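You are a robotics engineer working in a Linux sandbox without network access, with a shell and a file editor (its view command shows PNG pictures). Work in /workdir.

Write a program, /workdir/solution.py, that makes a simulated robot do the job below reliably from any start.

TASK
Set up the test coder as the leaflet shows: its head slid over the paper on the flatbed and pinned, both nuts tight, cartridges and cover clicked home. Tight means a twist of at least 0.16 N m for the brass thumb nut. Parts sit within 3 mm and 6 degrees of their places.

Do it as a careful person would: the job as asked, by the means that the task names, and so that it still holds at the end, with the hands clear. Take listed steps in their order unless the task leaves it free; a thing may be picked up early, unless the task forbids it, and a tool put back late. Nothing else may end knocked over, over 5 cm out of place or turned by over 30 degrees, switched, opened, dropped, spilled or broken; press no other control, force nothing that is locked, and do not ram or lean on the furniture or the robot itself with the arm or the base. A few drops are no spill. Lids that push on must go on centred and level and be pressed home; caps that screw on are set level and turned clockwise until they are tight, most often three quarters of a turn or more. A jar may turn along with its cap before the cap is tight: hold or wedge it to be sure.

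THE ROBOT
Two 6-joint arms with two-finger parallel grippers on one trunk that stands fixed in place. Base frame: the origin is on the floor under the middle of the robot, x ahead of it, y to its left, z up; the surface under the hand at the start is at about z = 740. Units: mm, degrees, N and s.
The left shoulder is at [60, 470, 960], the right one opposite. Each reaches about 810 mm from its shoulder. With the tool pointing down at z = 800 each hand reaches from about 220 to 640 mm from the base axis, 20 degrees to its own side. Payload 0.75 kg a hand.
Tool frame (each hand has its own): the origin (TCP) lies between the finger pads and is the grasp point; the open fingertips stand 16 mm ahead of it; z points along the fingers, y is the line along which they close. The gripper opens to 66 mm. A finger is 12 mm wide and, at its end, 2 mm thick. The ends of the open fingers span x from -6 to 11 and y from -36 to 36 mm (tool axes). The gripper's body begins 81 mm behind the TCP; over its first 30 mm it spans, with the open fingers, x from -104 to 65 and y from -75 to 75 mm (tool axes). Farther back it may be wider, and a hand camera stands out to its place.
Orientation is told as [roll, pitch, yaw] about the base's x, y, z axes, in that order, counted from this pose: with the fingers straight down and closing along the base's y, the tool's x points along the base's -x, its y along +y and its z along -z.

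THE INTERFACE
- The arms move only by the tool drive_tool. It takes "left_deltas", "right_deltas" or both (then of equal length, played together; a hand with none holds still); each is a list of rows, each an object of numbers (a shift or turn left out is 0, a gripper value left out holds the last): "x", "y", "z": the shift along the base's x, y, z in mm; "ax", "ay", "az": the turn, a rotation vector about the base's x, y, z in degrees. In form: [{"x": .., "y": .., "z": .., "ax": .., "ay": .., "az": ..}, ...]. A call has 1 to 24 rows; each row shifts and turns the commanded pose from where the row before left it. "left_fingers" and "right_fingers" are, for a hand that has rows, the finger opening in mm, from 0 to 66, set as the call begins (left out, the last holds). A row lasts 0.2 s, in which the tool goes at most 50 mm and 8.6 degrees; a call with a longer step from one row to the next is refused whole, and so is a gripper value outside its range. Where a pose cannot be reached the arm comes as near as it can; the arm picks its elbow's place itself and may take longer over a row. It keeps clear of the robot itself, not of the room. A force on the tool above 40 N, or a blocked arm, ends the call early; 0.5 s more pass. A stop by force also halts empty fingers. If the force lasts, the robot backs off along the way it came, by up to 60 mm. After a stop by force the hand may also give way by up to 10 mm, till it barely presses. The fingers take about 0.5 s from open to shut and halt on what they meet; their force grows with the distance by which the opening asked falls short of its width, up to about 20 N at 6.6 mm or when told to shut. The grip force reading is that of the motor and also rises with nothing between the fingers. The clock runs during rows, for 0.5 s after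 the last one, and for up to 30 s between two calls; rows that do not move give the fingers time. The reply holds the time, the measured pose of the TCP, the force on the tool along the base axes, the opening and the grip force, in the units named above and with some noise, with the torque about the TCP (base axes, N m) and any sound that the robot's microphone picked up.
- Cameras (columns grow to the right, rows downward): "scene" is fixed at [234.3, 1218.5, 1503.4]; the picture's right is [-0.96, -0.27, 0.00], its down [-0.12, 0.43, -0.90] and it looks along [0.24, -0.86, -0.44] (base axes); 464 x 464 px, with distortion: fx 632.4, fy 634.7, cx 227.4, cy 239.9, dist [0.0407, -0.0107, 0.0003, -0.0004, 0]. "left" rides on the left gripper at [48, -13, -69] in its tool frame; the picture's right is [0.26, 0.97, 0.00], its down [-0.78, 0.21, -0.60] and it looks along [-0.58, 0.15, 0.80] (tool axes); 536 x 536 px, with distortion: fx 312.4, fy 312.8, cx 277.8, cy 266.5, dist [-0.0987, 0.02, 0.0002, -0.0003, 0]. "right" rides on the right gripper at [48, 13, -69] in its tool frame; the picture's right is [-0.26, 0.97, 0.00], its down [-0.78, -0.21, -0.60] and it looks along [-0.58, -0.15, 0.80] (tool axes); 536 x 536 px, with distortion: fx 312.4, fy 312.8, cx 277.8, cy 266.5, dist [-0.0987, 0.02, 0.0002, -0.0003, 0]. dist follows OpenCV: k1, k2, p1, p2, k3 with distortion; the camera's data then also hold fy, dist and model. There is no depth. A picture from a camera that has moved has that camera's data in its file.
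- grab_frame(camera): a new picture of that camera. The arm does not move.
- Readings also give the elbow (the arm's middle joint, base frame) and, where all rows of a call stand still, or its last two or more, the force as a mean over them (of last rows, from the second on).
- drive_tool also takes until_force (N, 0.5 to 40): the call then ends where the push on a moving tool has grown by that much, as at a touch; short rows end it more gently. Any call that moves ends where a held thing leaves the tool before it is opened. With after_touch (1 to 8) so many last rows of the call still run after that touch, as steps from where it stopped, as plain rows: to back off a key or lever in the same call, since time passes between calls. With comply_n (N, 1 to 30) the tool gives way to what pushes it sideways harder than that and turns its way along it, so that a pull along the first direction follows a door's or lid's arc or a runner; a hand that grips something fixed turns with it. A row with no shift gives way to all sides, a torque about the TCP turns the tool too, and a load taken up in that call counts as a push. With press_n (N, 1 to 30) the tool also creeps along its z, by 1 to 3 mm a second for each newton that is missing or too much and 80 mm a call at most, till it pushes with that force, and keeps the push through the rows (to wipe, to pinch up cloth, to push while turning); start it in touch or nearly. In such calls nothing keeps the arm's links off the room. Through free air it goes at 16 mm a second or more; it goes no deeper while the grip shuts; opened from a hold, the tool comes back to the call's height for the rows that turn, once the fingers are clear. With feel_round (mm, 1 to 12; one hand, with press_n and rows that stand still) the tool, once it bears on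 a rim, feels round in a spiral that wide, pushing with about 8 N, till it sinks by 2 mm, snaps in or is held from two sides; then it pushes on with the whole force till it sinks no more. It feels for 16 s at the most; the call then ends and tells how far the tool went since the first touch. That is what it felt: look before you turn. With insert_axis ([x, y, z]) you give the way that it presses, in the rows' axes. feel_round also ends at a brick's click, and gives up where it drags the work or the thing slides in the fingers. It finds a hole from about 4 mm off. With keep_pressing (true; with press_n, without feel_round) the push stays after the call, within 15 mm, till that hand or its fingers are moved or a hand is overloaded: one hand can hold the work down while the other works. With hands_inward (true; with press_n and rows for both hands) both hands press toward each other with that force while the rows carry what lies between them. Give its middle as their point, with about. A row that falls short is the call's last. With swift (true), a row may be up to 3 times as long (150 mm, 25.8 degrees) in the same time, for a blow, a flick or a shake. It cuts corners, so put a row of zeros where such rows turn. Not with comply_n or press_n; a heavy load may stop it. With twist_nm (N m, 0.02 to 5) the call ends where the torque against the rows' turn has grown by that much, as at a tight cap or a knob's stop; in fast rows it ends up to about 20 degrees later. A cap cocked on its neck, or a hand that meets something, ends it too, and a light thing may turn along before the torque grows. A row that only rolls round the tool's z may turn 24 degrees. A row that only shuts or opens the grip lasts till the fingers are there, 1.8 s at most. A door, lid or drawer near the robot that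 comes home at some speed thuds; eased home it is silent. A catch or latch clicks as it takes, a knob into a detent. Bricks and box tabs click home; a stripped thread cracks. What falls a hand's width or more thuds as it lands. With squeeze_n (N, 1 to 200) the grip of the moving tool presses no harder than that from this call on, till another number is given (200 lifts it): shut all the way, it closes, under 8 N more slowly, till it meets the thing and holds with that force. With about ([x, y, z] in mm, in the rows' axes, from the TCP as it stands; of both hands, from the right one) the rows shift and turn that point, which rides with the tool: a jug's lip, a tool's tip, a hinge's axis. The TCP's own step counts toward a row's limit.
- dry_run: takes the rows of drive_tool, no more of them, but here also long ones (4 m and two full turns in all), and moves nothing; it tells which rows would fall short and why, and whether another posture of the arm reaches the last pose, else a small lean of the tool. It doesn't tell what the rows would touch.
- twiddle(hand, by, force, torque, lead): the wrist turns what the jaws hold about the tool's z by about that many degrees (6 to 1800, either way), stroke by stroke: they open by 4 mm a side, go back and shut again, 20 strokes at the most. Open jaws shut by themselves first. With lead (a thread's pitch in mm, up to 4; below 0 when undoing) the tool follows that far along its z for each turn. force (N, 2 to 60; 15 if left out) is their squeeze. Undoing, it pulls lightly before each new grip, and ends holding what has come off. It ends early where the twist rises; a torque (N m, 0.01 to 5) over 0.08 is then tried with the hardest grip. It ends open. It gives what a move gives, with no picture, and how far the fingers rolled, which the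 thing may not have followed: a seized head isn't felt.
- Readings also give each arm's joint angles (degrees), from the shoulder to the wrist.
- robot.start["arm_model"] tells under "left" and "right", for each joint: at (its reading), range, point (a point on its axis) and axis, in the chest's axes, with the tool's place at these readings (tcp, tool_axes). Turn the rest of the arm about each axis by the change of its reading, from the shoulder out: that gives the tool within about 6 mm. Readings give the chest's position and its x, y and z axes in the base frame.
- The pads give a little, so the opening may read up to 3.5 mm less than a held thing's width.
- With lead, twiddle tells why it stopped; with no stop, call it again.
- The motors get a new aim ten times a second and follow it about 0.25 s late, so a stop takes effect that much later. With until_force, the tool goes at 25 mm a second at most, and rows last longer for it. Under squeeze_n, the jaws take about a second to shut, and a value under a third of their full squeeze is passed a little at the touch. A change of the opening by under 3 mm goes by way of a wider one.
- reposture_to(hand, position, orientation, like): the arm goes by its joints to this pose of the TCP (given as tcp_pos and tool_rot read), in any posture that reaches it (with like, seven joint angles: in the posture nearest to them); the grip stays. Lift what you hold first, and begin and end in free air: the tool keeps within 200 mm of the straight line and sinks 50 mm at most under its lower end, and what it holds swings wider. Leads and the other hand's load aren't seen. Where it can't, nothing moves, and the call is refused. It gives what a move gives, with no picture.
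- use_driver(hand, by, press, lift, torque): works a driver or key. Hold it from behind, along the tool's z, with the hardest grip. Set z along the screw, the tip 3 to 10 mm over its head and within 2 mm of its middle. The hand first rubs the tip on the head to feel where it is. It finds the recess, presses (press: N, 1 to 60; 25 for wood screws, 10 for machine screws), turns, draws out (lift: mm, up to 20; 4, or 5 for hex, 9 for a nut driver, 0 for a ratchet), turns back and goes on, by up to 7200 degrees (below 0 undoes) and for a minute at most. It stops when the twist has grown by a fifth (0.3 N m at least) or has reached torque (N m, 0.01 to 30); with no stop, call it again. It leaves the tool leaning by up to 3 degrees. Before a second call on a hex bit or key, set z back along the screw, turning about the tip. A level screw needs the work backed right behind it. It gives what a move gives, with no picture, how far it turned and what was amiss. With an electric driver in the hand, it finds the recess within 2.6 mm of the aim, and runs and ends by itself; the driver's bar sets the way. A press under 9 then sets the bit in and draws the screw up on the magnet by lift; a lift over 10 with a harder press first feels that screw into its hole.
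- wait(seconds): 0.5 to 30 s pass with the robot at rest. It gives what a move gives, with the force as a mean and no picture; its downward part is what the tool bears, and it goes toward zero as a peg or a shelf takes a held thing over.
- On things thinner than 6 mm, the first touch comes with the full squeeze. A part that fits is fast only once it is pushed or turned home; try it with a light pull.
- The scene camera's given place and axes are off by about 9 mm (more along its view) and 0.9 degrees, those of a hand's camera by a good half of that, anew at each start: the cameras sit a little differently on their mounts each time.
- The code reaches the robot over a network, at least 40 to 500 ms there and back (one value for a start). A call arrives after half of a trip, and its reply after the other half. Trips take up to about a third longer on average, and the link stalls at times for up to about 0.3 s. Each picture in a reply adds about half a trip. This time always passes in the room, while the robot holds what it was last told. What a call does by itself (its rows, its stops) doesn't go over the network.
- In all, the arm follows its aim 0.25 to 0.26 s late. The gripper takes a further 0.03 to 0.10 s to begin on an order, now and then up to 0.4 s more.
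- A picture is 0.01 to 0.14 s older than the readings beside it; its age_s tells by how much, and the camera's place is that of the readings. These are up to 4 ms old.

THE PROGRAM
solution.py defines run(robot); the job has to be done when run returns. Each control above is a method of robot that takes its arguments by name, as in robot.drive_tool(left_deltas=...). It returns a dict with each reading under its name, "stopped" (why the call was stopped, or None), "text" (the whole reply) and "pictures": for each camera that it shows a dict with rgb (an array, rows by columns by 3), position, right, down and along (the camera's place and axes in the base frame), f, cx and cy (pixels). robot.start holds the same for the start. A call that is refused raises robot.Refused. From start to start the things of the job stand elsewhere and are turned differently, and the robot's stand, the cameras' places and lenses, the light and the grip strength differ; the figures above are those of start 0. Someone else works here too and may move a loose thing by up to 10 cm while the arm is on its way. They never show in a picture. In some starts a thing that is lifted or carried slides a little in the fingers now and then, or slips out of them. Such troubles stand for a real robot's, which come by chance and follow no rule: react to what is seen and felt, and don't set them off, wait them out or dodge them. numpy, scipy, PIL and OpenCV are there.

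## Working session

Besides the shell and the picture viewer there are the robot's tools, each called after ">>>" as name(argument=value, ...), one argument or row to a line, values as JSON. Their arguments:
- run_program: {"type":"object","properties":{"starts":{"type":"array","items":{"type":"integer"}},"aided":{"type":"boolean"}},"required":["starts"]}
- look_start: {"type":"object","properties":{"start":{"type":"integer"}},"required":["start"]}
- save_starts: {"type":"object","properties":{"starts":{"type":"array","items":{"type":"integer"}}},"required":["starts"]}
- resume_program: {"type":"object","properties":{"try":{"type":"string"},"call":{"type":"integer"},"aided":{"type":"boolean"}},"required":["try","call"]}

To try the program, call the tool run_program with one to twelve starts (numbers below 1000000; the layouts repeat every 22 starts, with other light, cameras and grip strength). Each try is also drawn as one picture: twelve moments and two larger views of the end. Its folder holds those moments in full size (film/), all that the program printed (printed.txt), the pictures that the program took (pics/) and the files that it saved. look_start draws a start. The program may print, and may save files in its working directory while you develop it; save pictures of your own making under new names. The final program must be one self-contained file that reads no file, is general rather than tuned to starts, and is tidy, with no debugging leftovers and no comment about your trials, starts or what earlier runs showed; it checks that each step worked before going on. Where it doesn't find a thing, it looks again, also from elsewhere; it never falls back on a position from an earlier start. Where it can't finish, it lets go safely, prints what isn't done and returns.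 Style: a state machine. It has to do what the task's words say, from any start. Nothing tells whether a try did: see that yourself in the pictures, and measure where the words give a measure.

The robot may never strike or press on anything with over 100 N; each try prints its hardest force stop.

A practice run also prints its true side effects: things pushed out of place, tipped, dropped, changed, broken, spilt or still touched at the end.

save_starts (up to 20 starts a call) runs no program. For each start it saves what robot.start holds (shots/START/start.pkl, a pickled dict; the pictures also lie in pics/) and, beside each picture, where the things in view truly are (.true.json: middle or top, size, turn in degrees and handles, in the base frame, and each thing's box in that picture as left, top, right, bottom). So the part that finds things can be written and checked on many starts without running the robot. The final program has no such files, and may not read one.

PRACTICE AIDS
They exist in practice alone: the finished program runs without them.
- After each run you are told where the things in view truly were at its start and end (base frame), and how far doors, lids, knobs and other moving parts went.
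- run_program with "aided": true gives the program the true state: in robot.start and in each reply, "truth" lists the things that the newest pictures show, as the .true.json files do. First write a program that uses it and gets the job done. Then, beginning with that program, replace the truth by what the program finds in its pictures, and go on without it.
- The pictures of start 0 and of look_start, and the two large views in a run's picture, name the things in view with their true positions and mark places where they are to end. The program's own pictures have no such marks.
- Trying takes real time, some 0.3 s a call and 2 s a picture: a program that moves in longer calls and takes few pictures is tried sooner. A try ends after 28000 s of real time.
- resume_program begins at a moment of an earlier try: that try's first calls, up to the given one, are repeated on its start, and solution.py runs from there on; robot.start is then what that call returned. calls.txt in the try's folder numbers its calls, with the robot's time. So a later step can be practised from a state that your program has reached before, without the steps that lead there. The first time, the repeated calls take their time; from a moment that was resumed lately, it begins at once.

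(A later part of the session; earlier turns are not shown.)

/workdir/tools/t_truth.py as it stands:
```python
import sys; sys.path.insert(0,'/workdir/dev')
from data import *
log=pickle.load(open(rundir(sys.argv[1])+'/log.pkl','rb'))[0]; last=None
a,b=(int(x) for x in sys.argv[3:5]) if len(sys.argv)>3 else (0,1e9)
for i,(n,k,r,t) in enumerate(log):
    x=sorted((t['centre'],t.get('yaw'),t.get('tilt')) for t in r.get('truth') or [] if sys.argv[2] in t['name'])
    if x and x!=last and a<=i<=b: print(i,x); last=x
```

```bash
cd /workdir; grep -E "TROUBLE|limit at|left the tool|CRASH|DRAGGED|FETCH lock pin.*rough|on bed" runs/030_*/say.txt | sed 's/runs.030_start//; s/.say.txt//' | cut -c1-125; echo; awk '/RAKE cost/{f=1} /REST/{if(f)exit} f' runs/029_start158/say.txt | grep -v orient | cut -c1-140 | head -30; cd tools; timeout 100 python3 t_truth.py 029_start158 cartridge 280 335 | cut -c1-200 | head
```

```text
113:[174] TROUBLE the thumb nut is not where it was
113:[331] FETCH lock pin right cost 17.1 7.1 rough width 20.0 lean 25 [200.5 107.4   9.9] [-17.3   6.2 -23.8 -10.3   3.5  37.
117:[179]     REPLY ['stopped in row 1 (right hand): the held thing left the tool; the commanded pose is now the measured one
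117:[179] TROUBLE the thumb nut is not where it was
117:[187] TROUBLE the thumb nut is not where it was
117:[311] FETCH lock pin left cost 22.9 12.9 rough width 8.0 lean 36 [198.7  84.2   9.9] [  7.6 -16.1 -32.6   3.8   3.4  15.5
117:[313] FETCH lock pin left cost 23.4 13.4 rough width 8.0 lean 40 [197.7  84.2   9.9] [  5.3 -22.4 -33.7   0.9   3.1   7. 
183:[307] FETCH lock pin left cost 23.1 13.1 rough width 8.0 lean 38 [199.1  83.7   9.9] [  3.9 -21.7 -31.4   1.    4.   12.5
183:[329] TROUBLE the lock pin is not where it was
183:[364] TROUBLE the black cartridge is not where it was
205:[292] FETCH lock pin left cost 22.4 12.4 rough width 8.0 lean 38 [198.8  84.2  10. ] [  6.4 -19.8 -33.5   0.7   2.6   6.6
205:[294] FETCH lock pin left cost 23.6 13.6 rough width 8.0 lean 40 [198.   84.    9.9] [  7.7 -22.9 -34.1   0.5   2.7   6. 
205:[305]   DRAGGED [17.4 88.7 11. ] [-3.2  1.9  1.7]
205:[307] FETCH lock pin left cost 19.8 3.8 rough width 20.0 lean 17 [215.4 172.7   9.9] [ -6.9  -2.5 -16.3  11.    1.5  34.3
205:[309] FETCH lock pin left cost 20.9 4.9 rough width 8.0 lean 24 [214.4 173.3   9.9] [ -2.1  -0.1 -23.9   1.7   2.   26.  
227:[305] FETCH lock pin left cost 22.5 12.5 rough width 8.0 lean 38 [198.9  84.2   9.9] [  8.1 -19.8 -32.8   2.    3.9  10.6
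227:[317]   DRAGGED [10.4 92.6  3.6] [-4.2  2.   1.3]
227:[319] FETCH lock pin left cost 21.0 5.0 rough width 8.0 lean 21 [209.3 176.8   9.9] [ -0.9  -0.2 -21.4   3.6   1.8  33.7 
227:[321] TROUBLE the lock pin is not where it was
227:[328] FETCH lock pin left cost 22.1 6.1 rough width 8.0 lean 22 [203.2 171.3   9.9] [ -6.1  -0.1 -22.3   5.3   2.3  43.6 
249:[299] FETCH lock pin left cost 22.8 12.8 rough width 8.0 lean 39 [198.7  84.3   9.9] [  7.8 -20.3 -33.7  -0.5   2.8   7.2
249:[301] FETCH lock pin left cost 23.6 13.6 rough width 8.0 lean 37 [197.9  84.1   9.9] [  8.4 -20.2 -32.2   1.4   3.6  12.6
249:[312]   DRAGGED [ 8.8 88.3  4. ] [-8.   2.9  3.1]
249:[314] FETCH lock pin left cost 21.3 5.3 rough width 8.0 lean 20 [206.7 172.4   9.9] [ -0.9  -0.1 -19.8   7.1   2.   43.1 
249:[316] FETCH lock pin left cost 23.4 7.4 rough width 20.0 lean 12 [178.  184.2   9.8] [32.8 11.2  3.  -1.1  3.8 19.1  0.  
249:[318] FETCH lock pin left cost 22.1 6.1 rough width 8.0 lean 22 [202.  172.2   9.8] [ -5.6   0.1 -21.7   6.3   2.1  29.  
271:[303] FETCH lock pin left cost 22.9 12.9 rough width 8.0 lean 38 [198.6  84.3   9.9] [  7.5 -20.8 -32.9   0.2   2.7   6. 
271:[314]   DRAGGED [ 9.7 92.7  5.3] [-8.2  4.9  2.6]
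271:[316] FETCH lock pin left cost 21.2 5.2 rough width 8.0 lean 20 [208.3 177.    9.9] [  0.3   0.  -20.3   3.4   1.2  39.4 
271:[318] FETCH lock pin left cost 21.4 5.4 rough width 8.0 lean 19 [206.7 179.5   9.9] [ -0.8   0.1 -18.9   5.6   1.3  32.3 
95:[301] FETCH lock pin left cost 23.0 13.0 rough width 8.0 lean 38 [198.1  83.7   9.9] [  8.9 -20.8 -32.7   1.9   4.    9.9 
95:[313]   DRAGGED [10.4 94.3  1.2] [ 4.5 -1.2 -4.6]
95:[315] FETCH lock pin left cost 21.1 5.1 rough width 8.0 lean 20 [208.4 177.9   9.9] [  1.5  -0.2 -20.4   4.2   1.5  26.7  
95:[317] FETCH lock pin left cost 22.1 6.1 rough width 8.0 lean 22 [203.1 176.8   9.8] [ -3.7   0.  -21.6   2.8   1.5  38.5  

[288] RAKE cost 7.2 q [  43.9   65.5   35.9  -35.2   31.6 -133.3] axle [ 0.   8.7 99.6]
[288] TROUBLE out of the left hand's reach
[288] STATE recover cpu 160
[289] STATE carry cpu 160
[289] STATE rest cpu 160
280 [([378.0, 245.0, 770.0], 151.0, 0), ([498.0, 328.0, 770.0], -130.0, 0), ([641.0, 19.0, 770.0], 82.0, 0)]
313 [([378.0, 245.0, 770.0], 151.0, 0), ([498.0, 328.0, 770.0], -130.0, 0), ([642.0, 23.0, 771.0], 82.0, 8)]
314 [([378.0, 245.0, 770.0], 151.0, 0), ([498.0, 328.0, 770.0], -130.0, 0), ([644.0, 35.0, 771.0], 80.0, 9)]
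315 [([378.0, 245.0, 770.0], 151.0, 0), ([498.0, 328.0, 770.0], -130.0, 0), ([648.0, 63.0, 750.0], -97.0, 90)]
316 [([378.0, 245.0, 770.0], 151.0, 0), ([498.0, 328.0, 770.0], -130.0, 0), ([652.0, 82.0, 750.0], -44.0, 90)]
317 [([378.0, 245.0, 770.0], 151.0, 0), ([498.0, 328.0, 770.0], -130.0, 0), ([655.0, 100.0, 750.0], -111.0, 90)]
318 [([378.0, 245.0, 770.0], 151.0, 0), ([498.0, 328.0, 770.0], -130.0, 0), ([656.0, 101.0, 750.0], -82.0, 90)]
```

```bash
cd /workdir && ls && wc -l src/* && ls runs | tail -12
```

```text
bak
dev
pics
runs
shots
solution.py
src
start0
tools
view
   306 src/p10_hand.py
   324 src/p11_handling.py
   377 src/p12_job.py
   211 src/p1_geometry.py
   201 src/p2_vision.py
    64 src/p3_gripper.py
    71 src/p4_things.py
   309 src/p5_arm.py
    89 src/p6_sight.py
   162 src/p7_parts.py
   405 src/p8_plan.py
   281 src/p9_find.py
  2800 total
029_start161
029_start183
029_start92
029_start95
030_start113
030_start117
030_start183
030_start205
030_start227
030_start249
030_start271
030_start95
```

```bash
cd /workdir && cat src/p11_*.py
```

```text
from p10_hand import *  # local
# ---------------------------------------------------------------------------------------------
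# Taking, setting down and fitting parts.
# ---------------------------------------------------------------------------------------------


DRAG, SLANT, SLANT_REACH = 80.0, 4.5, 2.3
STROKE, SEATING_TWIST, HELD_PULL = 300.0, 0.1, 8.0
NUT_TWISTS = (0.27, 0.25, 0.23, 0.21)  # readings to reach, try by try; the wrist's friction adds 0.05 to the twist
DIAGONALS = unit([(0.8, 1, 0), (-0.8, -1, 0), (-0.8, 1, 0), (0.8, -1, 0)])
SPIRAL = np.array([turn(52 * k * EZ)[:, 0] * (0.6 + 0.16 * k) * (k < 17) for k in range(1, 18)])


class Missing(Trouble):
    """A part is not where it was thought to be."""

    def __init__(self, part, place, complaint="is not where it was"):
        super().__init__("the " + part.kind.name + " " + complaint)
        self.part, self.place = part, place


class Handler(Hand):
    def __init__(self, robot, name, scene):
        super().__init__(robot, name, scene)
        self.width = 0.0

    def grasp(self):
        return Grasp(inverse(self.part.pose), self.width, is_rough=self.grip.is_rough)

    def send(self, *rows, **options):
        """Plays the rows, and then makes sure that a held part is still between the fingers."""
        is_played = super().send(*rows, **options)
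        if self.part is not None and self.opening < max(self.width - 7, self.width / 3):
            part, self.part = self.part, None
            raise Missing(part, apply(self.tool, part.middle))
        return is_played

    def room_at(self, tool, opening, part):
        q = self.joints(tool)
        return self.scene.obstacles(part).room(self, q[None], opening, None, FINE)[0] if np.isfinite(q).all() else -np.inf

    def line_up(self, part, move):
        """Goes over a part and looks at it. Gives the corrected grasp pose, or None if the move no longer fits."""
        before = part.pose
        self.travel(self.joints(shifted(move.tool, move.way)), move.opening)
        if self.misses(self.look(), part):
            raise Missing(part, part.middle)
        goal = part.pose @ inverse(before) @ move.tool
        needed = min(0.5, self.room_at(move.tool, move.opening, part) - 0.7)
        is_near = np.linalg.norm(apply(goal, PINCH) - apply(move.tool, PINCH)) < 7 and angle_between(goal[:3, 1], move.tool[:3, 1]) < 12
        return goal if is_near and self.room_at(goal, move.opening, part) > needed else None

    def take_hold(self, part, move, goal):
        """Comes down round a part and shuts the fingers on it."""
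        is_tight = min(self.room_at(goal, move.opening, part), (move.opening - move.grasp.width) / 4) < 2.6
        self.glide(shifted(goal, 0.3 * move.way))
        self.glide(shifted(goal, (0.17 if is_tight else 0.1) * move.way), 5.0)
        if is_tight:
            self.glide(shifted(goal, 0.07 * move.way), 2.0)
        self.glide(goal, 3.0, free=False)
        say('  pick miss3', self.miss(goal), 'tight' * bool(is_tight), self.force)  # dev
        for tolerance in (1.0, 1.8, 1.8):
            if self.miss(goal)[2] > tolerance:
                self.glide(goal, 2.0, free=self.miss(goal)[2] > 1.8)
                say('  pick miss4', self.miss(goal), self.force)  # dev
        off = (inverse(goal) @ self.tool @ np.r_[PINCH, 1])[:3] - PINCH
        self.set_fingers(0)
        say('  body gap %.1f' % self.body_gaps_after(np.zeros(3)))  # dev
        self.is_hemmed_in = move.grasp.is_rough and self.body_gaps_after(np.zeros(3)) < HEMMED_IN
        width, gripped = move.grasp.width, self.opening
        say('  shut', round(self.opening, 1), 'of', width)  # dev
        if not width - 6 < gripped < width + (12 if move.grasp.is_rough else 4):
            self.set_fingers(move.opening)
            self.leave(move.way)
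            if gripped < 2:
                raise Missing(part, part.middle)
            raise Trouble("the " + part.kind.name + " did not come squarely between the fingers")
        self.part, self.grip, self.width, self.held_share, part.holder = part, move.grasp, width, 0.0, self
        part.pose = shifted(inverse(move.grasp.pose), -off * (1, 0, 1))

    def lift(self, move):
        """Lifts the gripped part and sees how it lies between the fingers."""
        if not move.grasp.is_rough:
            self.fit_held(self.snap())
        if move.grasp.is_rough or self.part.is_lodged:
            self.leave(HOVER * EZ if self.part.is_lodged else move.way)
        else:
            self.withdraw()
        self.part.is_lodged = False
        self.look()

    def drag(self, move):
        """Draws the gripped part low along the rail toward the hand's side and lets go. Tells whether that way is free."""
        height, way = self.tool[2, 3], -self.side * DRAG * EY
        self.work_free(move.way)
        if self.rooms_after(np.outer(np.linspace(0.2, 1, 5), way)).min() < 0:
            return False
        self.glide(shifted(self.tool, way), 4.0)
        self.glide(raised(self.tool, height + 1 - self.tool[2, 3]), 2.5, free=False)
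        say('  DRAGGED', self.offset(move.place), self.force)  # dev
        self.let_go(shifted(move.place, self.offset(move.place) * (1, 1, 0)))
        self.withdraw()
        return True

    def over(self, place, height):
        """The tool pose that holds the part this far above a place."""
        return raised(place, height) @ inverse(self.part.pose)

    def offset(self, place):
        """Where the held part's foot is, from a place."""
        return (self.tool @ self.part.pose)[:3, 3] - place[:3, 3]

    def let_go(self, T):
        part, self.part = self.part, None
        part.pose, part.holder = T, None
        self.set_fingers(max(self.opening, self.width) + LET_GO)

    def set_down(self, move):
        self.travel(self.joints(self.over(move.place, 30)))
        self.look()
        self.glide(self.over(move.place, 6))
        self.glide(self.over(move.place, -1), 2.5, free=False)
        say('  set down', self.offset(move.place))  # dev
        spot = (self.tool @ self.part.pose @ np.r_[self.part.kind.middle, 1])[:3]
        rest = self.part.kind.resting(move.place[:3, :3])
        self.let_go(shifted(rest, (*spot[:2], ground(apply(move.place, self.part.kind.middle)))))
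        self.withdraw()

    def height(self, place):
        return self.offset(place)[2]

    def bear_down(self, depth, force, sideways=np.zeros((1, 3))):
        """Lowers the held part, then keeps that force on it while it goes along the sideways shifts."""
        down = np.outer((0.4, 0.8, 1, 1), depth * -EZ if np.isscalar(depth) else depth)
        forces = force * np.r_[0, 0, 0.5, np.ones(1 + len(sideways))]
        self.rub(self.part.pose[:3, 3], np.vstack([down, down[-1] + sideways]), forces)

    def come_down(self, place, lead):
        """Brings the held part to just above where it would touch, with a last look on the way."""
        self.glide(self.over(place, lead + 10), 5.0)
        self.look()
        self.glide(self.over(place, lead + 5.5), 4.0)
        self.glide(self.over(place, lead + 3), 3.0)

    def enter(self, place, lead, way=None):
        """Feels for the opening with the held part and tells whether its foot went in.

        It goes round in a spiral, or it leans one way and slides that way until its lower edge catches.
        """
        start = place if way is None else displaced(place, np.r_[-SLANT_REACH * way, SLANT * np.cross(EZ, way)])
        self.come_down(start, lead)
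        miss = self.offset(start) - lead * EZ  # dev
        self.bear_down((lead - 0.7) * EZ - self.offset(start), 3.0,
                       SPIRAL if way is None else np.outer(np.linspace(0.8, 2 * SLANT_REACH + 1.5, 7), way))
        say('  TRY', self.part.kind.name, way, 'miss', miss, 'slid', self.offset(place) - lead * EZ, self.force[2])  # dev
        for _ in range(3):
            if self.is_blocked or self.height(place) < lead - 4.5:
                break
            self.bear_down(self.offset(place) * (-0.5, -0.5, 0) - 2.5 * EZ, 2.5)
            say('    pushed', self.offset(place) - lead * EZ, self.force[2])  # dev
        return self.height(place) < lead - (4.5 if self.is_blocked else 3.0)

    def lift_off(self, place, height):
        self.glide(raised(self.tool, height - self.height(place)), 5.0, free=False)

    def press_home(self, place, clicks):
        """Presses the entered part down to its place and tells whether it got there."""
        if self.height(place) > 7:
            self.glide(self.over(place, 3), 3.0, free=False)
        for attempt, force in enumerate((6, 10, 14, 18, 22) if clicks else (4, 5, 7, 9, 12)):
            is_high = self.height(place) > (5 if clicks or attempt == 0 else 0)
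            self.bear_down(np.clip(self.height(place) + 0.5, 0, 4), force, SPIRAL if is_high else np.zeros((1, 3)))
            say('  PRESS', force, self.offset(place), self.force[2], self.has_clicked)  # dev
            if self.has_clicked if clicks else self.height(place) < 1.2 and self.is_blocked:
                return True
        return False

    def fit(self, seat, place):
        """Puts the held part into its seat and lets go of it; a nut is only started on its thread."""
        self.travel(self.joints(self.over(place, seat.lead + 15)))
        self.look()
        self.has_clicked = False
        for way in (None, *DIAGONALS[:2], None, *DIAGONALS[2:], None):
            if (self.start_thread(place, seat.lead) if seat.kind is NUT
                    else self.enter(place, seat.lead, way) and self.press_home(place, seat.clicks)):
                self.part.seat = seat
                self.ease()
                self.let_go(place)
                return
            self.lift_off(place, seat.lead + 15)
        raise Trouble("the " + seat.name + " does not go in")

    def unwind(self):
        """Rolls the wrist back to where a stroke begins."""
        self.roll(-STROKE / 2 - self.side * self.q[5])

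    def start_thread(self, place, lead):
        """Sets the nut on its stud, turns it and tells whether the thread holds against a light pull."""
        self.unwind()
        place = place @ spin(turn_of(inverse(place) @ self.tool @ self.part.pose)[2])
        self.come_down(place, lead)
        self.bear_down((lead - 0.7) * EZ - self.offset(place), 3.0, 0.7 * SPIRAL)
        for _ in range(4):
            if self.is_blocked or self.height(place) < 0:
                break
            self.bear_down(1.2, 3.0)
        say('  NUT on', self.offset(place), self.force)  # dev
        if self.height(place) > lead + 4:
            return False
        self.roll(STROKE)
        height = self.height(place)
        say('  NUT turned', self.offset(place), self.force)  # dev
        self.glide(raised(self.tool, 6), 2.0, free=False)
        say('  NUT pulled', self.offset(place), self.force)  # dev
        return self.height(place) < height + 2 or self.force[2] < -HELD_PULL

    def come_round(self, place, height):
        """Brings the open fingers round a nut with the wrist rolled back, their tips this high over its foot."""
        def goal(above):
            upright = turn_onto(self.tool[:3, 2], -EZ) @ self.tool[:3, :3]
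            return pose(place[:3, 3] + (TIP[2] + height + above) * EZ, upright)

        self.set_fingers(self.width + 16)
        self.glide(goal(12), 5.0, rest=0)
        self.unwind()
        self.look()
        self.glide(goal(4), 4.0)
        self.glide(goal(0), 3.0)
        say('  regrip', self.miss(goal(0), PINCH * EZ), self.force)  # dev
        if not self.settle(goal(0), 1.3, PINCH * EZ):
            raise Trouble("the hand does not come round the nut")

    def nip_up(self):
        """Turns a seated nut on in small steps. Gives the twist that was reached twice."""
        start, twists = apply(self.tool, TIP), [0.0]
        for _ in range(12):
            self.roll(3)
            twists = sorted(twists + [self.twist])
            if twists[-2] > NUT_TWISTS[0] or np.linalg.norm(apply(self.tool, TIP) - start) > 4:
                break
        say('  NIP', np.round(100 * np.array(twists)), apply(self.tool, TIP) - start)  # dev
        return twists[-2]

    def tighten(self, nut):
        """Turns a started nut stroke by stroke until it is seated, and then until it withstands the twist."""
        turned, tries = STROKE, 0
        for _ in range(16):
            self.come_round(nut.pose, max(7.5, 12 - turned / 360))
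            self.set_fingers(0)
            if abs(self.opening - self.width) > 6:
                raise Missing(nut, nut.middle, "is not between the fingers")
            before = self.q[5]
            is_free = self.roll(STROKE, ROW_ROLL if turned < 1700 else 12.0, twist_nm=SEATING_TWIST)
            turned += abs(self.q[5] - before)
            say('  STROKE', round(turned), apply(self.tool, TIP[2] * EZ) - nut.pose[:3, 3], 'twist %.2f' % self.twist, round(self.opening, 1), str(self.reply['stopped'])[:60])  # dev
            is_seated = not is_free and self.opening > self.width - 6
            if is_seated and self.nip_up() > NUT_TWISTS[min(tries, len(NUT_TWISTS) - 1)]:
                self.set_fingers(self.width + 16)
                self.withdraw()
                return
            tries += is_seated
        raise Trouble("the nut does not come tight")

    def check_seated(self, part):
        """Looks whether a part that was let go lies home; if it is stuck higher, it counts as loose again."""
        seat, views = part.seat, []
        for _ in range(2):
            self.withdraw()
            views.append(self.look())
            fit, excess = fit_seated(views, seat, part.pose, self.scene.coder().solids + self.screens(part))
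            say('  SEATED %.2f %.0f excess %.1f' % (fit.share, fit.expected, excess))  # dev
            if fit.share > 0.55 and excess < 2.3:
                return
        if fit.share < 0.35 and fit.expected > 40:
            raise Missing(part, part.middle)
        if excess > 2.3:
            part.pose, part.seat, part.is_lodged = fit.pose, None, True
            raise Trouble("the " + seat.name + " is not home")

    def rake(self, part, move):
        """Lowers the upright roller behind a part and draws that along."""
        self.travel(self.joints(self.over(move.place, RAKE_HOVER)))
        self.look()
        for height, pace in ((RAKE_HOVER, 5.0), (15, 8.0), (0, 3.0), (0, 3.0)):
            self.glide(self.over(move.place, height), pace)
        say('  RAKE at', self.miss(self.over(move.place, 0), apply(self.part.pose, RAKE_TIP)), self.force)  # dev
        part.pose = shifted(part.pose, (RAKE_STROKE - 2 * RAKE_GAP) * move.way)
        for share in (0.12, 0.3, 0.5, 0.75, 1, 0.8):
            self.glide(self.over(shifted(move.place, share * RAKE_STROKE * move.way), 0), 2.0)
            say('  RAKED', self.miss(self.over(move.place, 0), apply(self.part.pose, RAKE_TIP)), self.force)  # dev
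        self.leave(RAKE_HOVER * EZ)

    def measure_head(self, view):
        """Finds how far along its rail the head stands."""
        scene = self.scene
        fit = fit_shape([view], scene.head, pose((0, scene.head_y, 0)), (0.3, 10, 0.3, 0.1, 0.1, 0.1), (16, 10, 6, 4, 3, 2),
                        pose((HOLDER_X, scene.head_y, HOLDER_TOP)), scene.frame.solids + self.screens())
        say('   head %.2f %.0f' % (fit.share, fit.expected), to_vector(fit.pose))  # dev
        if fit.share > 0.5 and fit.expected > 30:
            scene.head_y = fit.pose[1, 3]
        return fit.share > 0.5 and fit.expected > 30

    def slide_head(self, move, target):
        """Grips the head and slides it along its rail."""
        scene, start = self.scene, self.scene.head_y
        self.travel(self.joints(shifted(move.tool, move.way)), move.opening)
        self.measure_head(self.look())
        goal = shifted(move.tool, (scene.head_y - start) * EY)
        self.glide(shifted(goal, 0.2 * move.way))
        self.glide(goal, 4.0, free=False)
        self.set_fingers(0)
        say('  shut', round(self.opening, 1), 'of', move.grasp.width, self.miss(goal))  # dev
        gripped_at, lead = self.tool[1, 3] - scene.head_y, 0.0
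        for _ in range(6):
            way = target - scene.head_y
            if abs(way) < 0.5:
                break
            self.glide(shifted(goal, (target - start + lead * np.sign(way)) * EY), 8.0 if abs(way) > 8 else 1.0, free=False)
            scene.head_y = self.tool[1, 3] - gripped_at
            lead += (target - scene.head_y) * np.sign(way)
            say('  slid', round(scene.head_y, 2), 'lead', round(lead, 1), self.force, self.reply.get('sound'), self.reply['stopped'])  # dev
        self.set_fingers(move.opening)
        self.withdraw()
        self.measure_head(self.look(with_head=False))
```

```bash
cd /workdir && cat src/p12_*.py
```

```text
from p11_handling import *  # local
# ---------------------------------------------------------------------------------------------
# The job, as a state machine. Each state is a method that returns the next state.
# ---------------------------------------------------------------------------------------------

REGRASP_COST, ROUGH_COST, BARELY_HELD, STRANDED, HOPELESS = 3.0, 4.0, 11.0, 12.0, 34.0
MOST_TROUBLES, MOST_RESTINGS, MOST_SLIDES, MOST_RAKINGS = 8, 8, 10, 3
WITHIN_REACH = np.array([(170.0, 780.0), (-720.0, 740.0)])
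HEAD_GRIPS = (((RAIL_X, 0, 116), EX, 40, 0.5), ((HOLDER_X, 31, 60), EX, 49), ((HOLDER_X, -31, 60), EX, 49),
              ((HOLDER_X, RING_Y, 60), EX, 29))
HEAD_GRASPS = [grasp for grip in HEAD_GRIPS for grasp in grasps_round(*grip) if grasp.pose[2, 2] < -0.3]


def cells_of(area, pitch):
    """Points just above the table or the flatbed, all over an area."""
    cells = grid(*(np.arange(low, high + 1, pitch) for low, high in area), [12])
    return cells + np.outer(ground(cells), EZ)


class Job:
    def __init__(self, robot):
        self.robot, self.scene = robot, Scene()
        self.hands = [Handler(robot, name, self.scene) for name in ("left", "right")]
        self.hands[0].other, self.hands[1].other = self.hands[::-1]
        self.seat, self.part, self.move = None, None, NO_MOVE
        self.is_direct, self.stance = False, None
        self.lost_at = None
        self.stranded, self.rakings_left = None, MOST_RAKINGS
        self.unchecked = [seat for seat in SEATS if seat.is_on_head]
        self.tried = []
        self.troubles, self.restings, self.slides = (collections.Counter() for _ in range(3))

    def run(self):
        state = self.survey
        while state is not None:
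            say('STATE', state.__name__, 'cpu %.0f' % time.process_time())  # dev
            try:
                state = state()
            except (Trouble, self.robot.Refused) as trouble:
                say('TROUBLE', trouble)  # dev
                state = self.after(trouble, state)

    def after(self, trouble, state):
        """The state that follows a trouble."""
        if isinstance(trouble, Missing):
            self.forget(trouble.part, trouble.place)
        self.troubles[self.seat] += 1
        if self.troubles[self.seat] <= MOST_TROUBLES and state != self.survey:
            return self.recover
        print("Giving up:", trouble)
        return {self.give_up: self.release, self.release: self.report}.get(state, self.give_up)

    def forget(self, part, place):
        self.scene.parts.remove(part)
        self.lost_at = place

    def survey(self):
        """Finds the coder, calibrates both arms against it and finds the loose parts."""
        scene, left = self.scene, self.hands[0]
        views = {hand: [hand.view_of(self.robot.start["pictures"][hand.name])] for hand in self.hands}
        for hand in self.hands:
            hand.find_own_mount(views[hand])
        if not left.find_coder(views[left][0]):
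            for posture in left.outlooks(330)[::7]:
                left.travel(posture, OPEN)
                if left.find_coder(left.snap()):
                    break
            else:
                raise Trouble("the coder is not to be seen")
        scene.is_found = True
        left.other.calibration.place(left.calibration.base)
        area = WITHIN_REACH + left.calibration.base[:2, 3:]
        cells = cells_of(area + ((70, -40), (80, -60)), 33)
        need = np.full(len(cells), 2.0)
        for hand in self.hands:
            for view in itertools.islice(hand.look_round(cells, need), 6):
                views[hand].append(view)
                if scene.leaflet is None and len(views[hand]) > 3:
                    leaflet, match = find_leaflet(views[hand], scene.coder())
                    scene.leaflet = leaflet if match > 0.6 else None
            hand.set_fingers(24)
            views[hand].append(hand.look())
            hand.find_own_mount(views[hand])
            for view in views[hand]:
                view.pose = hand.calibration.tool(view.q) @ hand.calibration.mount
            hand.table_tone[:] = table_tone(views[hand], cells - 11 * EZ, scene.coder().solids + scene.solids())
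        views = views[left] + views[left.other]
        scene.table = table_extent(views, scene, area)
        scene.parts.append(Part(ROLLER, ROLLER_IN_RACK))
        find_parts(views, scene, scene.table)
        say('table', scene.table.ravel(), 'leaflet', None if scene.leaflet is None else to_vector(scene.leaflet), [(p.kind.name, p.middle) for p in scene.parts])  # dev
        return self.choose

    def open_seats(self):
        parts = [self.scene.part_in(seat) for seat in SEATS]
        return [seat for seat, part in zip(SEATS, parts) if part is None or part.needs_turning]

    def choose(self):
        """Goes on with the first of the leaflet's steps that is not done."""
        scene = self.scene
        if not self.open_seats():
            return self.inspect
        self.seat = self.open_seats()[0]
        if self.lost_at is not None:
            return self.search
        for nut in scene.loose(NUT) if self.seat.kind is NUT and scene.part_in(self.seat) is None else ():
            if np.linalg.norm(difference(nut.pose, self.seat.pose) * (1, 1, 0.3, 0.2, 0.2, 0)) < 5:
                nut.seat, nut.pose = self.seat, self.seat.pose
        if scene.part_in(self.seat) is not None:
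            return self.tighten
        if self.restings[self.seat] + self.troubles[self.seat] >= MOST_RESTINGS - 2:
            self.stranded = None
        elif self.seat.kind is ROLLER and self.rakings_left and self.stranded is None:
            return self.size_up
        if self.seat.kind is PIN and abs(scene.head_y) > 1:
            return self.look_ahead if self.unchecked else self.slide
        return self.fetch if scene.loose(self.seat.kind) else self.search

    def search(self):
        """Looks for a missing part: where it was lost first, then all over the table."""
        scene, count = self.scene, len(self.scene.parts)
        areas = [(scene.table, 33, 300), (scene.table, 33, 230)]
        if self.lost_at is not None:
            near = np.clip(self.lost_at[:2, None] + (-140, 140), scene.table[:, :1], scene.table[:, 1:])
            areas.insert(0, (near, 16, 220))
        self.lost_at = None

        def is_over():
            return len(scene.parts) > count and (scene.loose(self.seat.kind) or scene.part_in(self.seat))

        for area, pitch, height in areas:
            cells, views = cells_of(area, pitch), []
            need = np.full(len(cells), 2.5)
            for hand in sorted(self.hands, key=lambda each: each.side * apply(inverse(each.calibration.base), cells).mean(0)[1]):
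                for view in itertools.islice(hand.look_round(cells, need, height), 6):
                    views.append(view)
                    if len(views) > 1:
                        find_parts(views[-4:], scene, area, witnesses=2)
                    if is_over():
                        say('found', [(p.kind.name, p.middle, p.pose[2, 2]) for p in scene.parts[count:]])  # dev
                        return self.choose
            find_parts(views, scene, area)
            if not is_over():
                find_lodged(views, scene, self.seat)
            for find in (find_on_bed, find_tumbled):
                if not is_over():
                    find(views, scene, self.seat.kind, area)
            if is_over():
                say('found late', [(p.kind.name, p.middle, p.pose[2, 2]) for p in scene.parts[count:]])  # dev
                return self.choose
        self.troubles[self.seat] += MOST_TROUBLES // 2
        raise Trouble("the " + self.seat.name + " is not to be found")

    def moves_onward(self, hand, part, grasps):
        """For each grasp, the move that seats a part; or the move that rakes with it, while another lies stranded."""
        scene = self.scene.with_head_at(0) if abs(self.scene.head_y) > 1 and self.seat.is_on_head else self.scene
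        if self.stranded is not None:
            return rake_moves(hand, scene, self.stranded, grasps)
        return seat_moves(hand, scene.obstacles(part), scene.place_of(self.seat), self.seat, grasps)

    def ways_to_seat(self, part):
        moves = [move for hand in self.hands for move in self.moves_onward(hand, part, part.kind.grasps)]
        if cheapest(moves).cost == np.inf:
            raise Trouble("there is no way to fit the " + self.seat.name)
        return [move for move in moves if move.cost < np.inf]

    def ways_to_take(self, part, scene):
        """The moves that can take a part: true grasps, or else one rough grasp. What failed before costs more."""
        obstacles = scene.obstacles(part)
        moves = [move for hand in self.hands for move in pick_moves(hand, obstacles, part.kind, part.pose, part.kind.grasps)]
        moves = [move for move in moves if move.cost < np.inf]
        for move, tool in itertools.product(moves, self.tried):
            move.cost += 2.0 * (np.linalg.norm(difference(move.tool, tool) * (0.5, 0.5, 0.5, 1, 1, 1)) < 15)
        if cheapest(moves).cost > 2 * ROUGH_COST:
            rough = cheapest([rough_move(hand, obstacles, part, len(self.tried)) for hand in self.hands])
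            if rough.cost + ROUGH_COST < min(cheapest(moves).cost, HOPELESS):
                return [rough]
        return moves

    def best_way_to_take(self, part, may_fit):
        """The cost of a part up to its seat, whether it gets there without a rest, and the move to take it with."""
        moves, onward = self.ways_to_take(part, self.scene), self.ways_to_seat(part)
        detour = REGRASP_COST * (1 + self.restings[self.seat])
        if not moves or moves[0].grasp.is_rough:
            return cheapest(moves).cost + ROUGH_COST + 2 * detour, False, cheapest(moves)
        then = {(way.hand, way.grasp): way.cost for way in onward if may_fit}
        options = [(move.cost + then.get((move.hand, move.grasp), np.inf), True, move) for move in moves]
        if min(option[0] for option in options) > cheapest(onward).cost + cheapest(moves).cost + detour:
            relay = Relay(self.scene, self.scene.lasting_obstacles(part), part.kind, onward)
            for margin in (5, np.inf):
                for move in sorted(moves, key=lambda move: move.cost)[:70]:
                    if move.cost + detour + relay.then.min() < min(option[0] for option in options):
                        options.append((move.cost + detour + relay.estimate(move.hand, move.grasp, margin), False, move))
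                if min(option[0] for option in options) < np.inf:
                    break
        return min(options, key=lambda option: option[0])

    def size_up(self):
        """While the roller is still loose, looks for a part that no hand can take but the roller can rake in."""
        def is_stranded(part):
            return (all(cheapest(self.ways_to_take(part, each)).cost > STRANDED for each in (scene.with_head_at(0), scene))
                    and any(cheapest(rake_moves(hand, scene, part, ROLLER.grasps)).cost < np.inf for hand in self.hands))

        scene = self.scene
        parts = [part for kind in (BLACK, BLUE, RED, COVER, EYE) for part in scene.loose(kind)]
        self.stranded = next(filter(is_stranded, parts), None)
        self.rakings_left = 0 if self.stranded is None else self.rakings_left - 1
        say('STRANDED', self.stranded and (self.stranded.kind.name, self.stranded.middle))  # dev
        return self.choose

    def rake(self):
        """Draws the stranded part into reach with the held roller and lays that down. The part is then looked for anew."""
        part, self.stranded, self.is_direct = self.stranded, None, False
        say('RAKE cost %.1f' % self.move.cost, 'q', self.move.hand.joints(self.move.tool), 'axle', self.move.place[:3, 1] * 100)  # dev
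        self.move.hand.rake(part, self.move)
        self.rest()
        self.forget(part, part.middle)
        return self.choose

    def look_ahead(self):
        """Before the head is slid, moves out a part that it would then put out of reach."""
        scene, self.seat = self.scene, self.unchecked[0]
        for part in scene.loose(self.seat.kind) if self.restings[self.seat] + self.troubles[self.seat] < 3 else ():
            later = cheapest(self.ways_to_take(part, scene.with_head_at(0))).cost
            if later > 10 and cheapest(self.ways_to_take(part, scene)).cost < later - 2:
                return self.fetch
        self.unchecked.pop(0)
        return self.choose

    def fetch(self):
        """Grips a part for the seat at hand."""
        may_fit = not self.seat.is_on_head or abs(self.scene.head_y) <= 1 or not self.scene.loose(PIN)
        for attempt in range(4):
            (cost, self.is_direct, self.move), self.part = min(
                ((self.best_way_to_take(part, may_fit), part) for part in self.scene.loose(self.seat.kind)),
                key=lambda option: option[0][0])
            if cost == np.inf or self.restings[self.seat] > MOST_RESTINGS:
                self.troubles[self.seat] += MOST_TROUBLES // 2
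                raise Missing(self.part, self.part.middle, "cannot be taken where it seems to lie")
            say('FETCH', self.seat.kind.name, self.move.hand.name, 'cost %.1f %.1f' % (cost, self.move.cost), 'rough' if self.move.grasp.is_rough else 'direct' if self.is_direct else 'staged', 'width', self.move.grasp.width, 'lean %.0f' % angle_between(self.move.tool[:3, 2], -EZ), self.part.middle, getattr(self.move, 'trial', ''))  # dev
            self.tried.append(self.move.tool)
            goal = self.move.hand.line_up(self.part, self.move)
            if goal is not None:
                self.stance = self.part.kind.resting(self.part.pose[:3, :3]) if self.move.grasp.is_rough else None
                self.move.hand.take_hold(self.part, self.move, goal)
                return self.lift
            self.tried.pop()
        raise Trouble("the " + self.seat.name + " does not lie as it seemed to")

    def lift(self):
        """Lifts the gripped part; one that is barely held is only dragged to where it can be taken more surely."""
        if self.move.grasp.is_rough and self.move.cost > BARELY_HELD and self.move.hand.drag(self.move):
            self.restings[self.seat] += 1
            return self.choose
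        self.move.hand.lift(self.move)
        return self.carry

    def carry(self):
        """Decides where the held part goes: to its seat, or to a place where it can be taken anew."""
        hand = self.part.holder
        for grasp in (hand.grasp(), hand.grip) if self.is_direct else ():
            (self.move,) = self.moves_onward(hand, self.part, [grasp])
            if self.move.cost < np.inf:
                return self.fit if self.stranded is None else self.rake
        return self.rest

    def resting_move(self, hand, onward):
        for stance in [None] if self.stance is None else [self.stance, raised(self.stance, 4)]:
            relay = Relay(self.scene, self.scene.lasting_obstacles(), hand.part.kind, onward, stance)
            move = cheapest([relay.best_move(hand, grasp) for grasp in (hand.grasp(), hand.grip)])
            if move.cost < np.inf:
                return move
        raise Trouble("there is nowhere to set the " + hand.part.kind.name + " down")

    def rest(self):
        """Sets the held part down."""
        hand = self.part.holder
        self.move = self.resting_move(hand, self.ways_to_seat(self.part))
        say('REST cost %.1f' % self.move.cost, to_vector(self.move.place), 'lean %.0f' % angle_between(self.move.tool[:3, 2], -EZ))  # dev
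        self.restings[self.seat] += 1
        hand.set_down(self.move)
        return self.choose

    def fit(self):
        """Seats the held part. Should that fail, it is set down and taken anew."""
        say('FIT', self.seat.kind.name, 'cost %.1f' % self.move.cost, 'lean %.0f' % angle_between(self.move.tool[:3, 2], -EZ), 'q', self.move.hand.joints(self.move.tool))  # dev
        hand, self.is_direct = self.move.hand, False
        hand.fit(self.seat, self.move.place)
        self.tried.clear()
        if self.seat.clicks:
            hand.withdraw()
        elif not self.part.needs_turning:
            hand.check_seated(self.part)
        return self.choose

    def tighten(self):
        nut = self.scene.part_in(self.seat)
        hand = min(self.hands, key=lambda each: np.linalg.norm(apply(each.tool, TIP) - nut.middle))
        if np.linalg.norm((apply(hand.tool, TIP) - nut.middle) * (1, 1, 0.2)) > 15 or angle_between(hand.tool[:3, 2], -EZ) > 10:
            move = cheapest(self.ways_to_seat(nut))
            hand, hand.width = move.hand, move.grasp.width
            hand.travel(hand.joints(raised(move.tool, HOVER)), OPEN)
        hand.tighten(nut)
        nut.needs_turning = False
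        return self.choose

    def slide(self):
        """Slides the head toward its place over the paper, as far as one grip allows."""
        scene, start = self.scene, self.scene.head_y
        self.slides[self.seat] += 1
        for share in (1, 0.6, 0.35) if self.slides[self.seat] <= MOST_SLIDES else ():
            target = start * (1 - share)
            move = cheapest([head_move(hand, scene, target, grasp) for hand in self.hands for grasp in HEAD_GRASPS])
            if move.cost < (7 if share == 1 else np.inf):
                say('SLIDE', move.hand.name, 'cost %.1f' % move.cost, 'to', target, 'width', move.grasp.width, 'lean %.0f' % angle_between(move.tool[:3, 2], -EZ))  # dev
                move.hand.slide_head(move, target)
                return self.choose
        self.troubles[self.seat] += MOST_TROUBLES
        raise Trouble("the head cannot be slid over the paper")

    def recover(self):
        """Gets the hands into free air after a trouble."""
        for hand in self.hands:
            if not hand.is_parked:
                if hand.part is None:
                    hand.set_fingers(hand.opening + LET_GO)
                if apply(hand.tool, TIP)[2] < CARRIAGE_TOP + HOVER:
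                    hand.withdraw()
                if self.seat.kind is PIN:
                    hand.measure_head(hand.look(with_head=False))
        return self.choose if all(hand.part is None for hand in self.hands) else self.carry

    def inspect(self):
        """Looks the finished coder over; a part that has left its seat is looked for and fitted again."""
        scene, hand = self.scene, min(self.hands, key=lambda each: each.is_parked)
        parts = [part for part in scene.parts if part.kind in (ROLLER, PIN, COVER, EYE)]
        tops = np.array([apply(part.pose, (part.kind.height + 3) * EZ) for part in parts])
        views = list(itertools.islice(hand.look_round(tops, np.full(len(tops), 2.0), 260), 2))
        for part in parts:
            fit, excess = fit_seated(views, part.seat, part.pose, scene.coder().solids + scene.solids(part))
            say('  INSPECT', part.kind.name, '%.2f %.0f excess %.1f' % (fit.share, fit.expected, excess))  # dev
            if fit.share < 0.3 and fit.expected > 40:
                raise Missing(part, part.middle)
        return self.finish

    def finish(self):
        for hand in self.hands:
            hand.park()
        return self.report

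    def give_up(self):
        """Sets down what is held and takes the hands away."""
        for hand in self.hands:
            if hand.part is not None:
                hand.set_down(self.resting_move(hand, [Move(0.0, hand, grasp=hand.grip)]))
            elif not hand.is_parked and self.scene.is_found:
                hand.set_fingers(hand.opening + LET_GO)
                hand.withdraw()
        return self.finish() if self.scene.is_found else self.report

    def release(self):
        """Where a held part cannot be carried anywhere, lowers it onto what lies below and lets go of it."""
        for hand in self.hands:
            if hand.part is not None:
                drops = np.arange(0, 300, 2.0)
                is_down = (hand.rooms_after(np.outer(drops, -EZ)) < 1) | (drops == drops[-1])
                hand.glide(raised(hand.tool, -drops[is_down.argmax()]), 3.0, free=False)
                hand.let_go(hand.tool @ hand.part.pose)
        return self.give_up()

    def report(self):
        undone = [seat.name for seat in self.open_seats()] + ["head over the paper"] * int(abs(self.scene.head_y) > 3)
        print("Not done: " + ", ".join(undone) if undone else "The coder is set up.")


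def run(robot):
    Job(robot).run()
```

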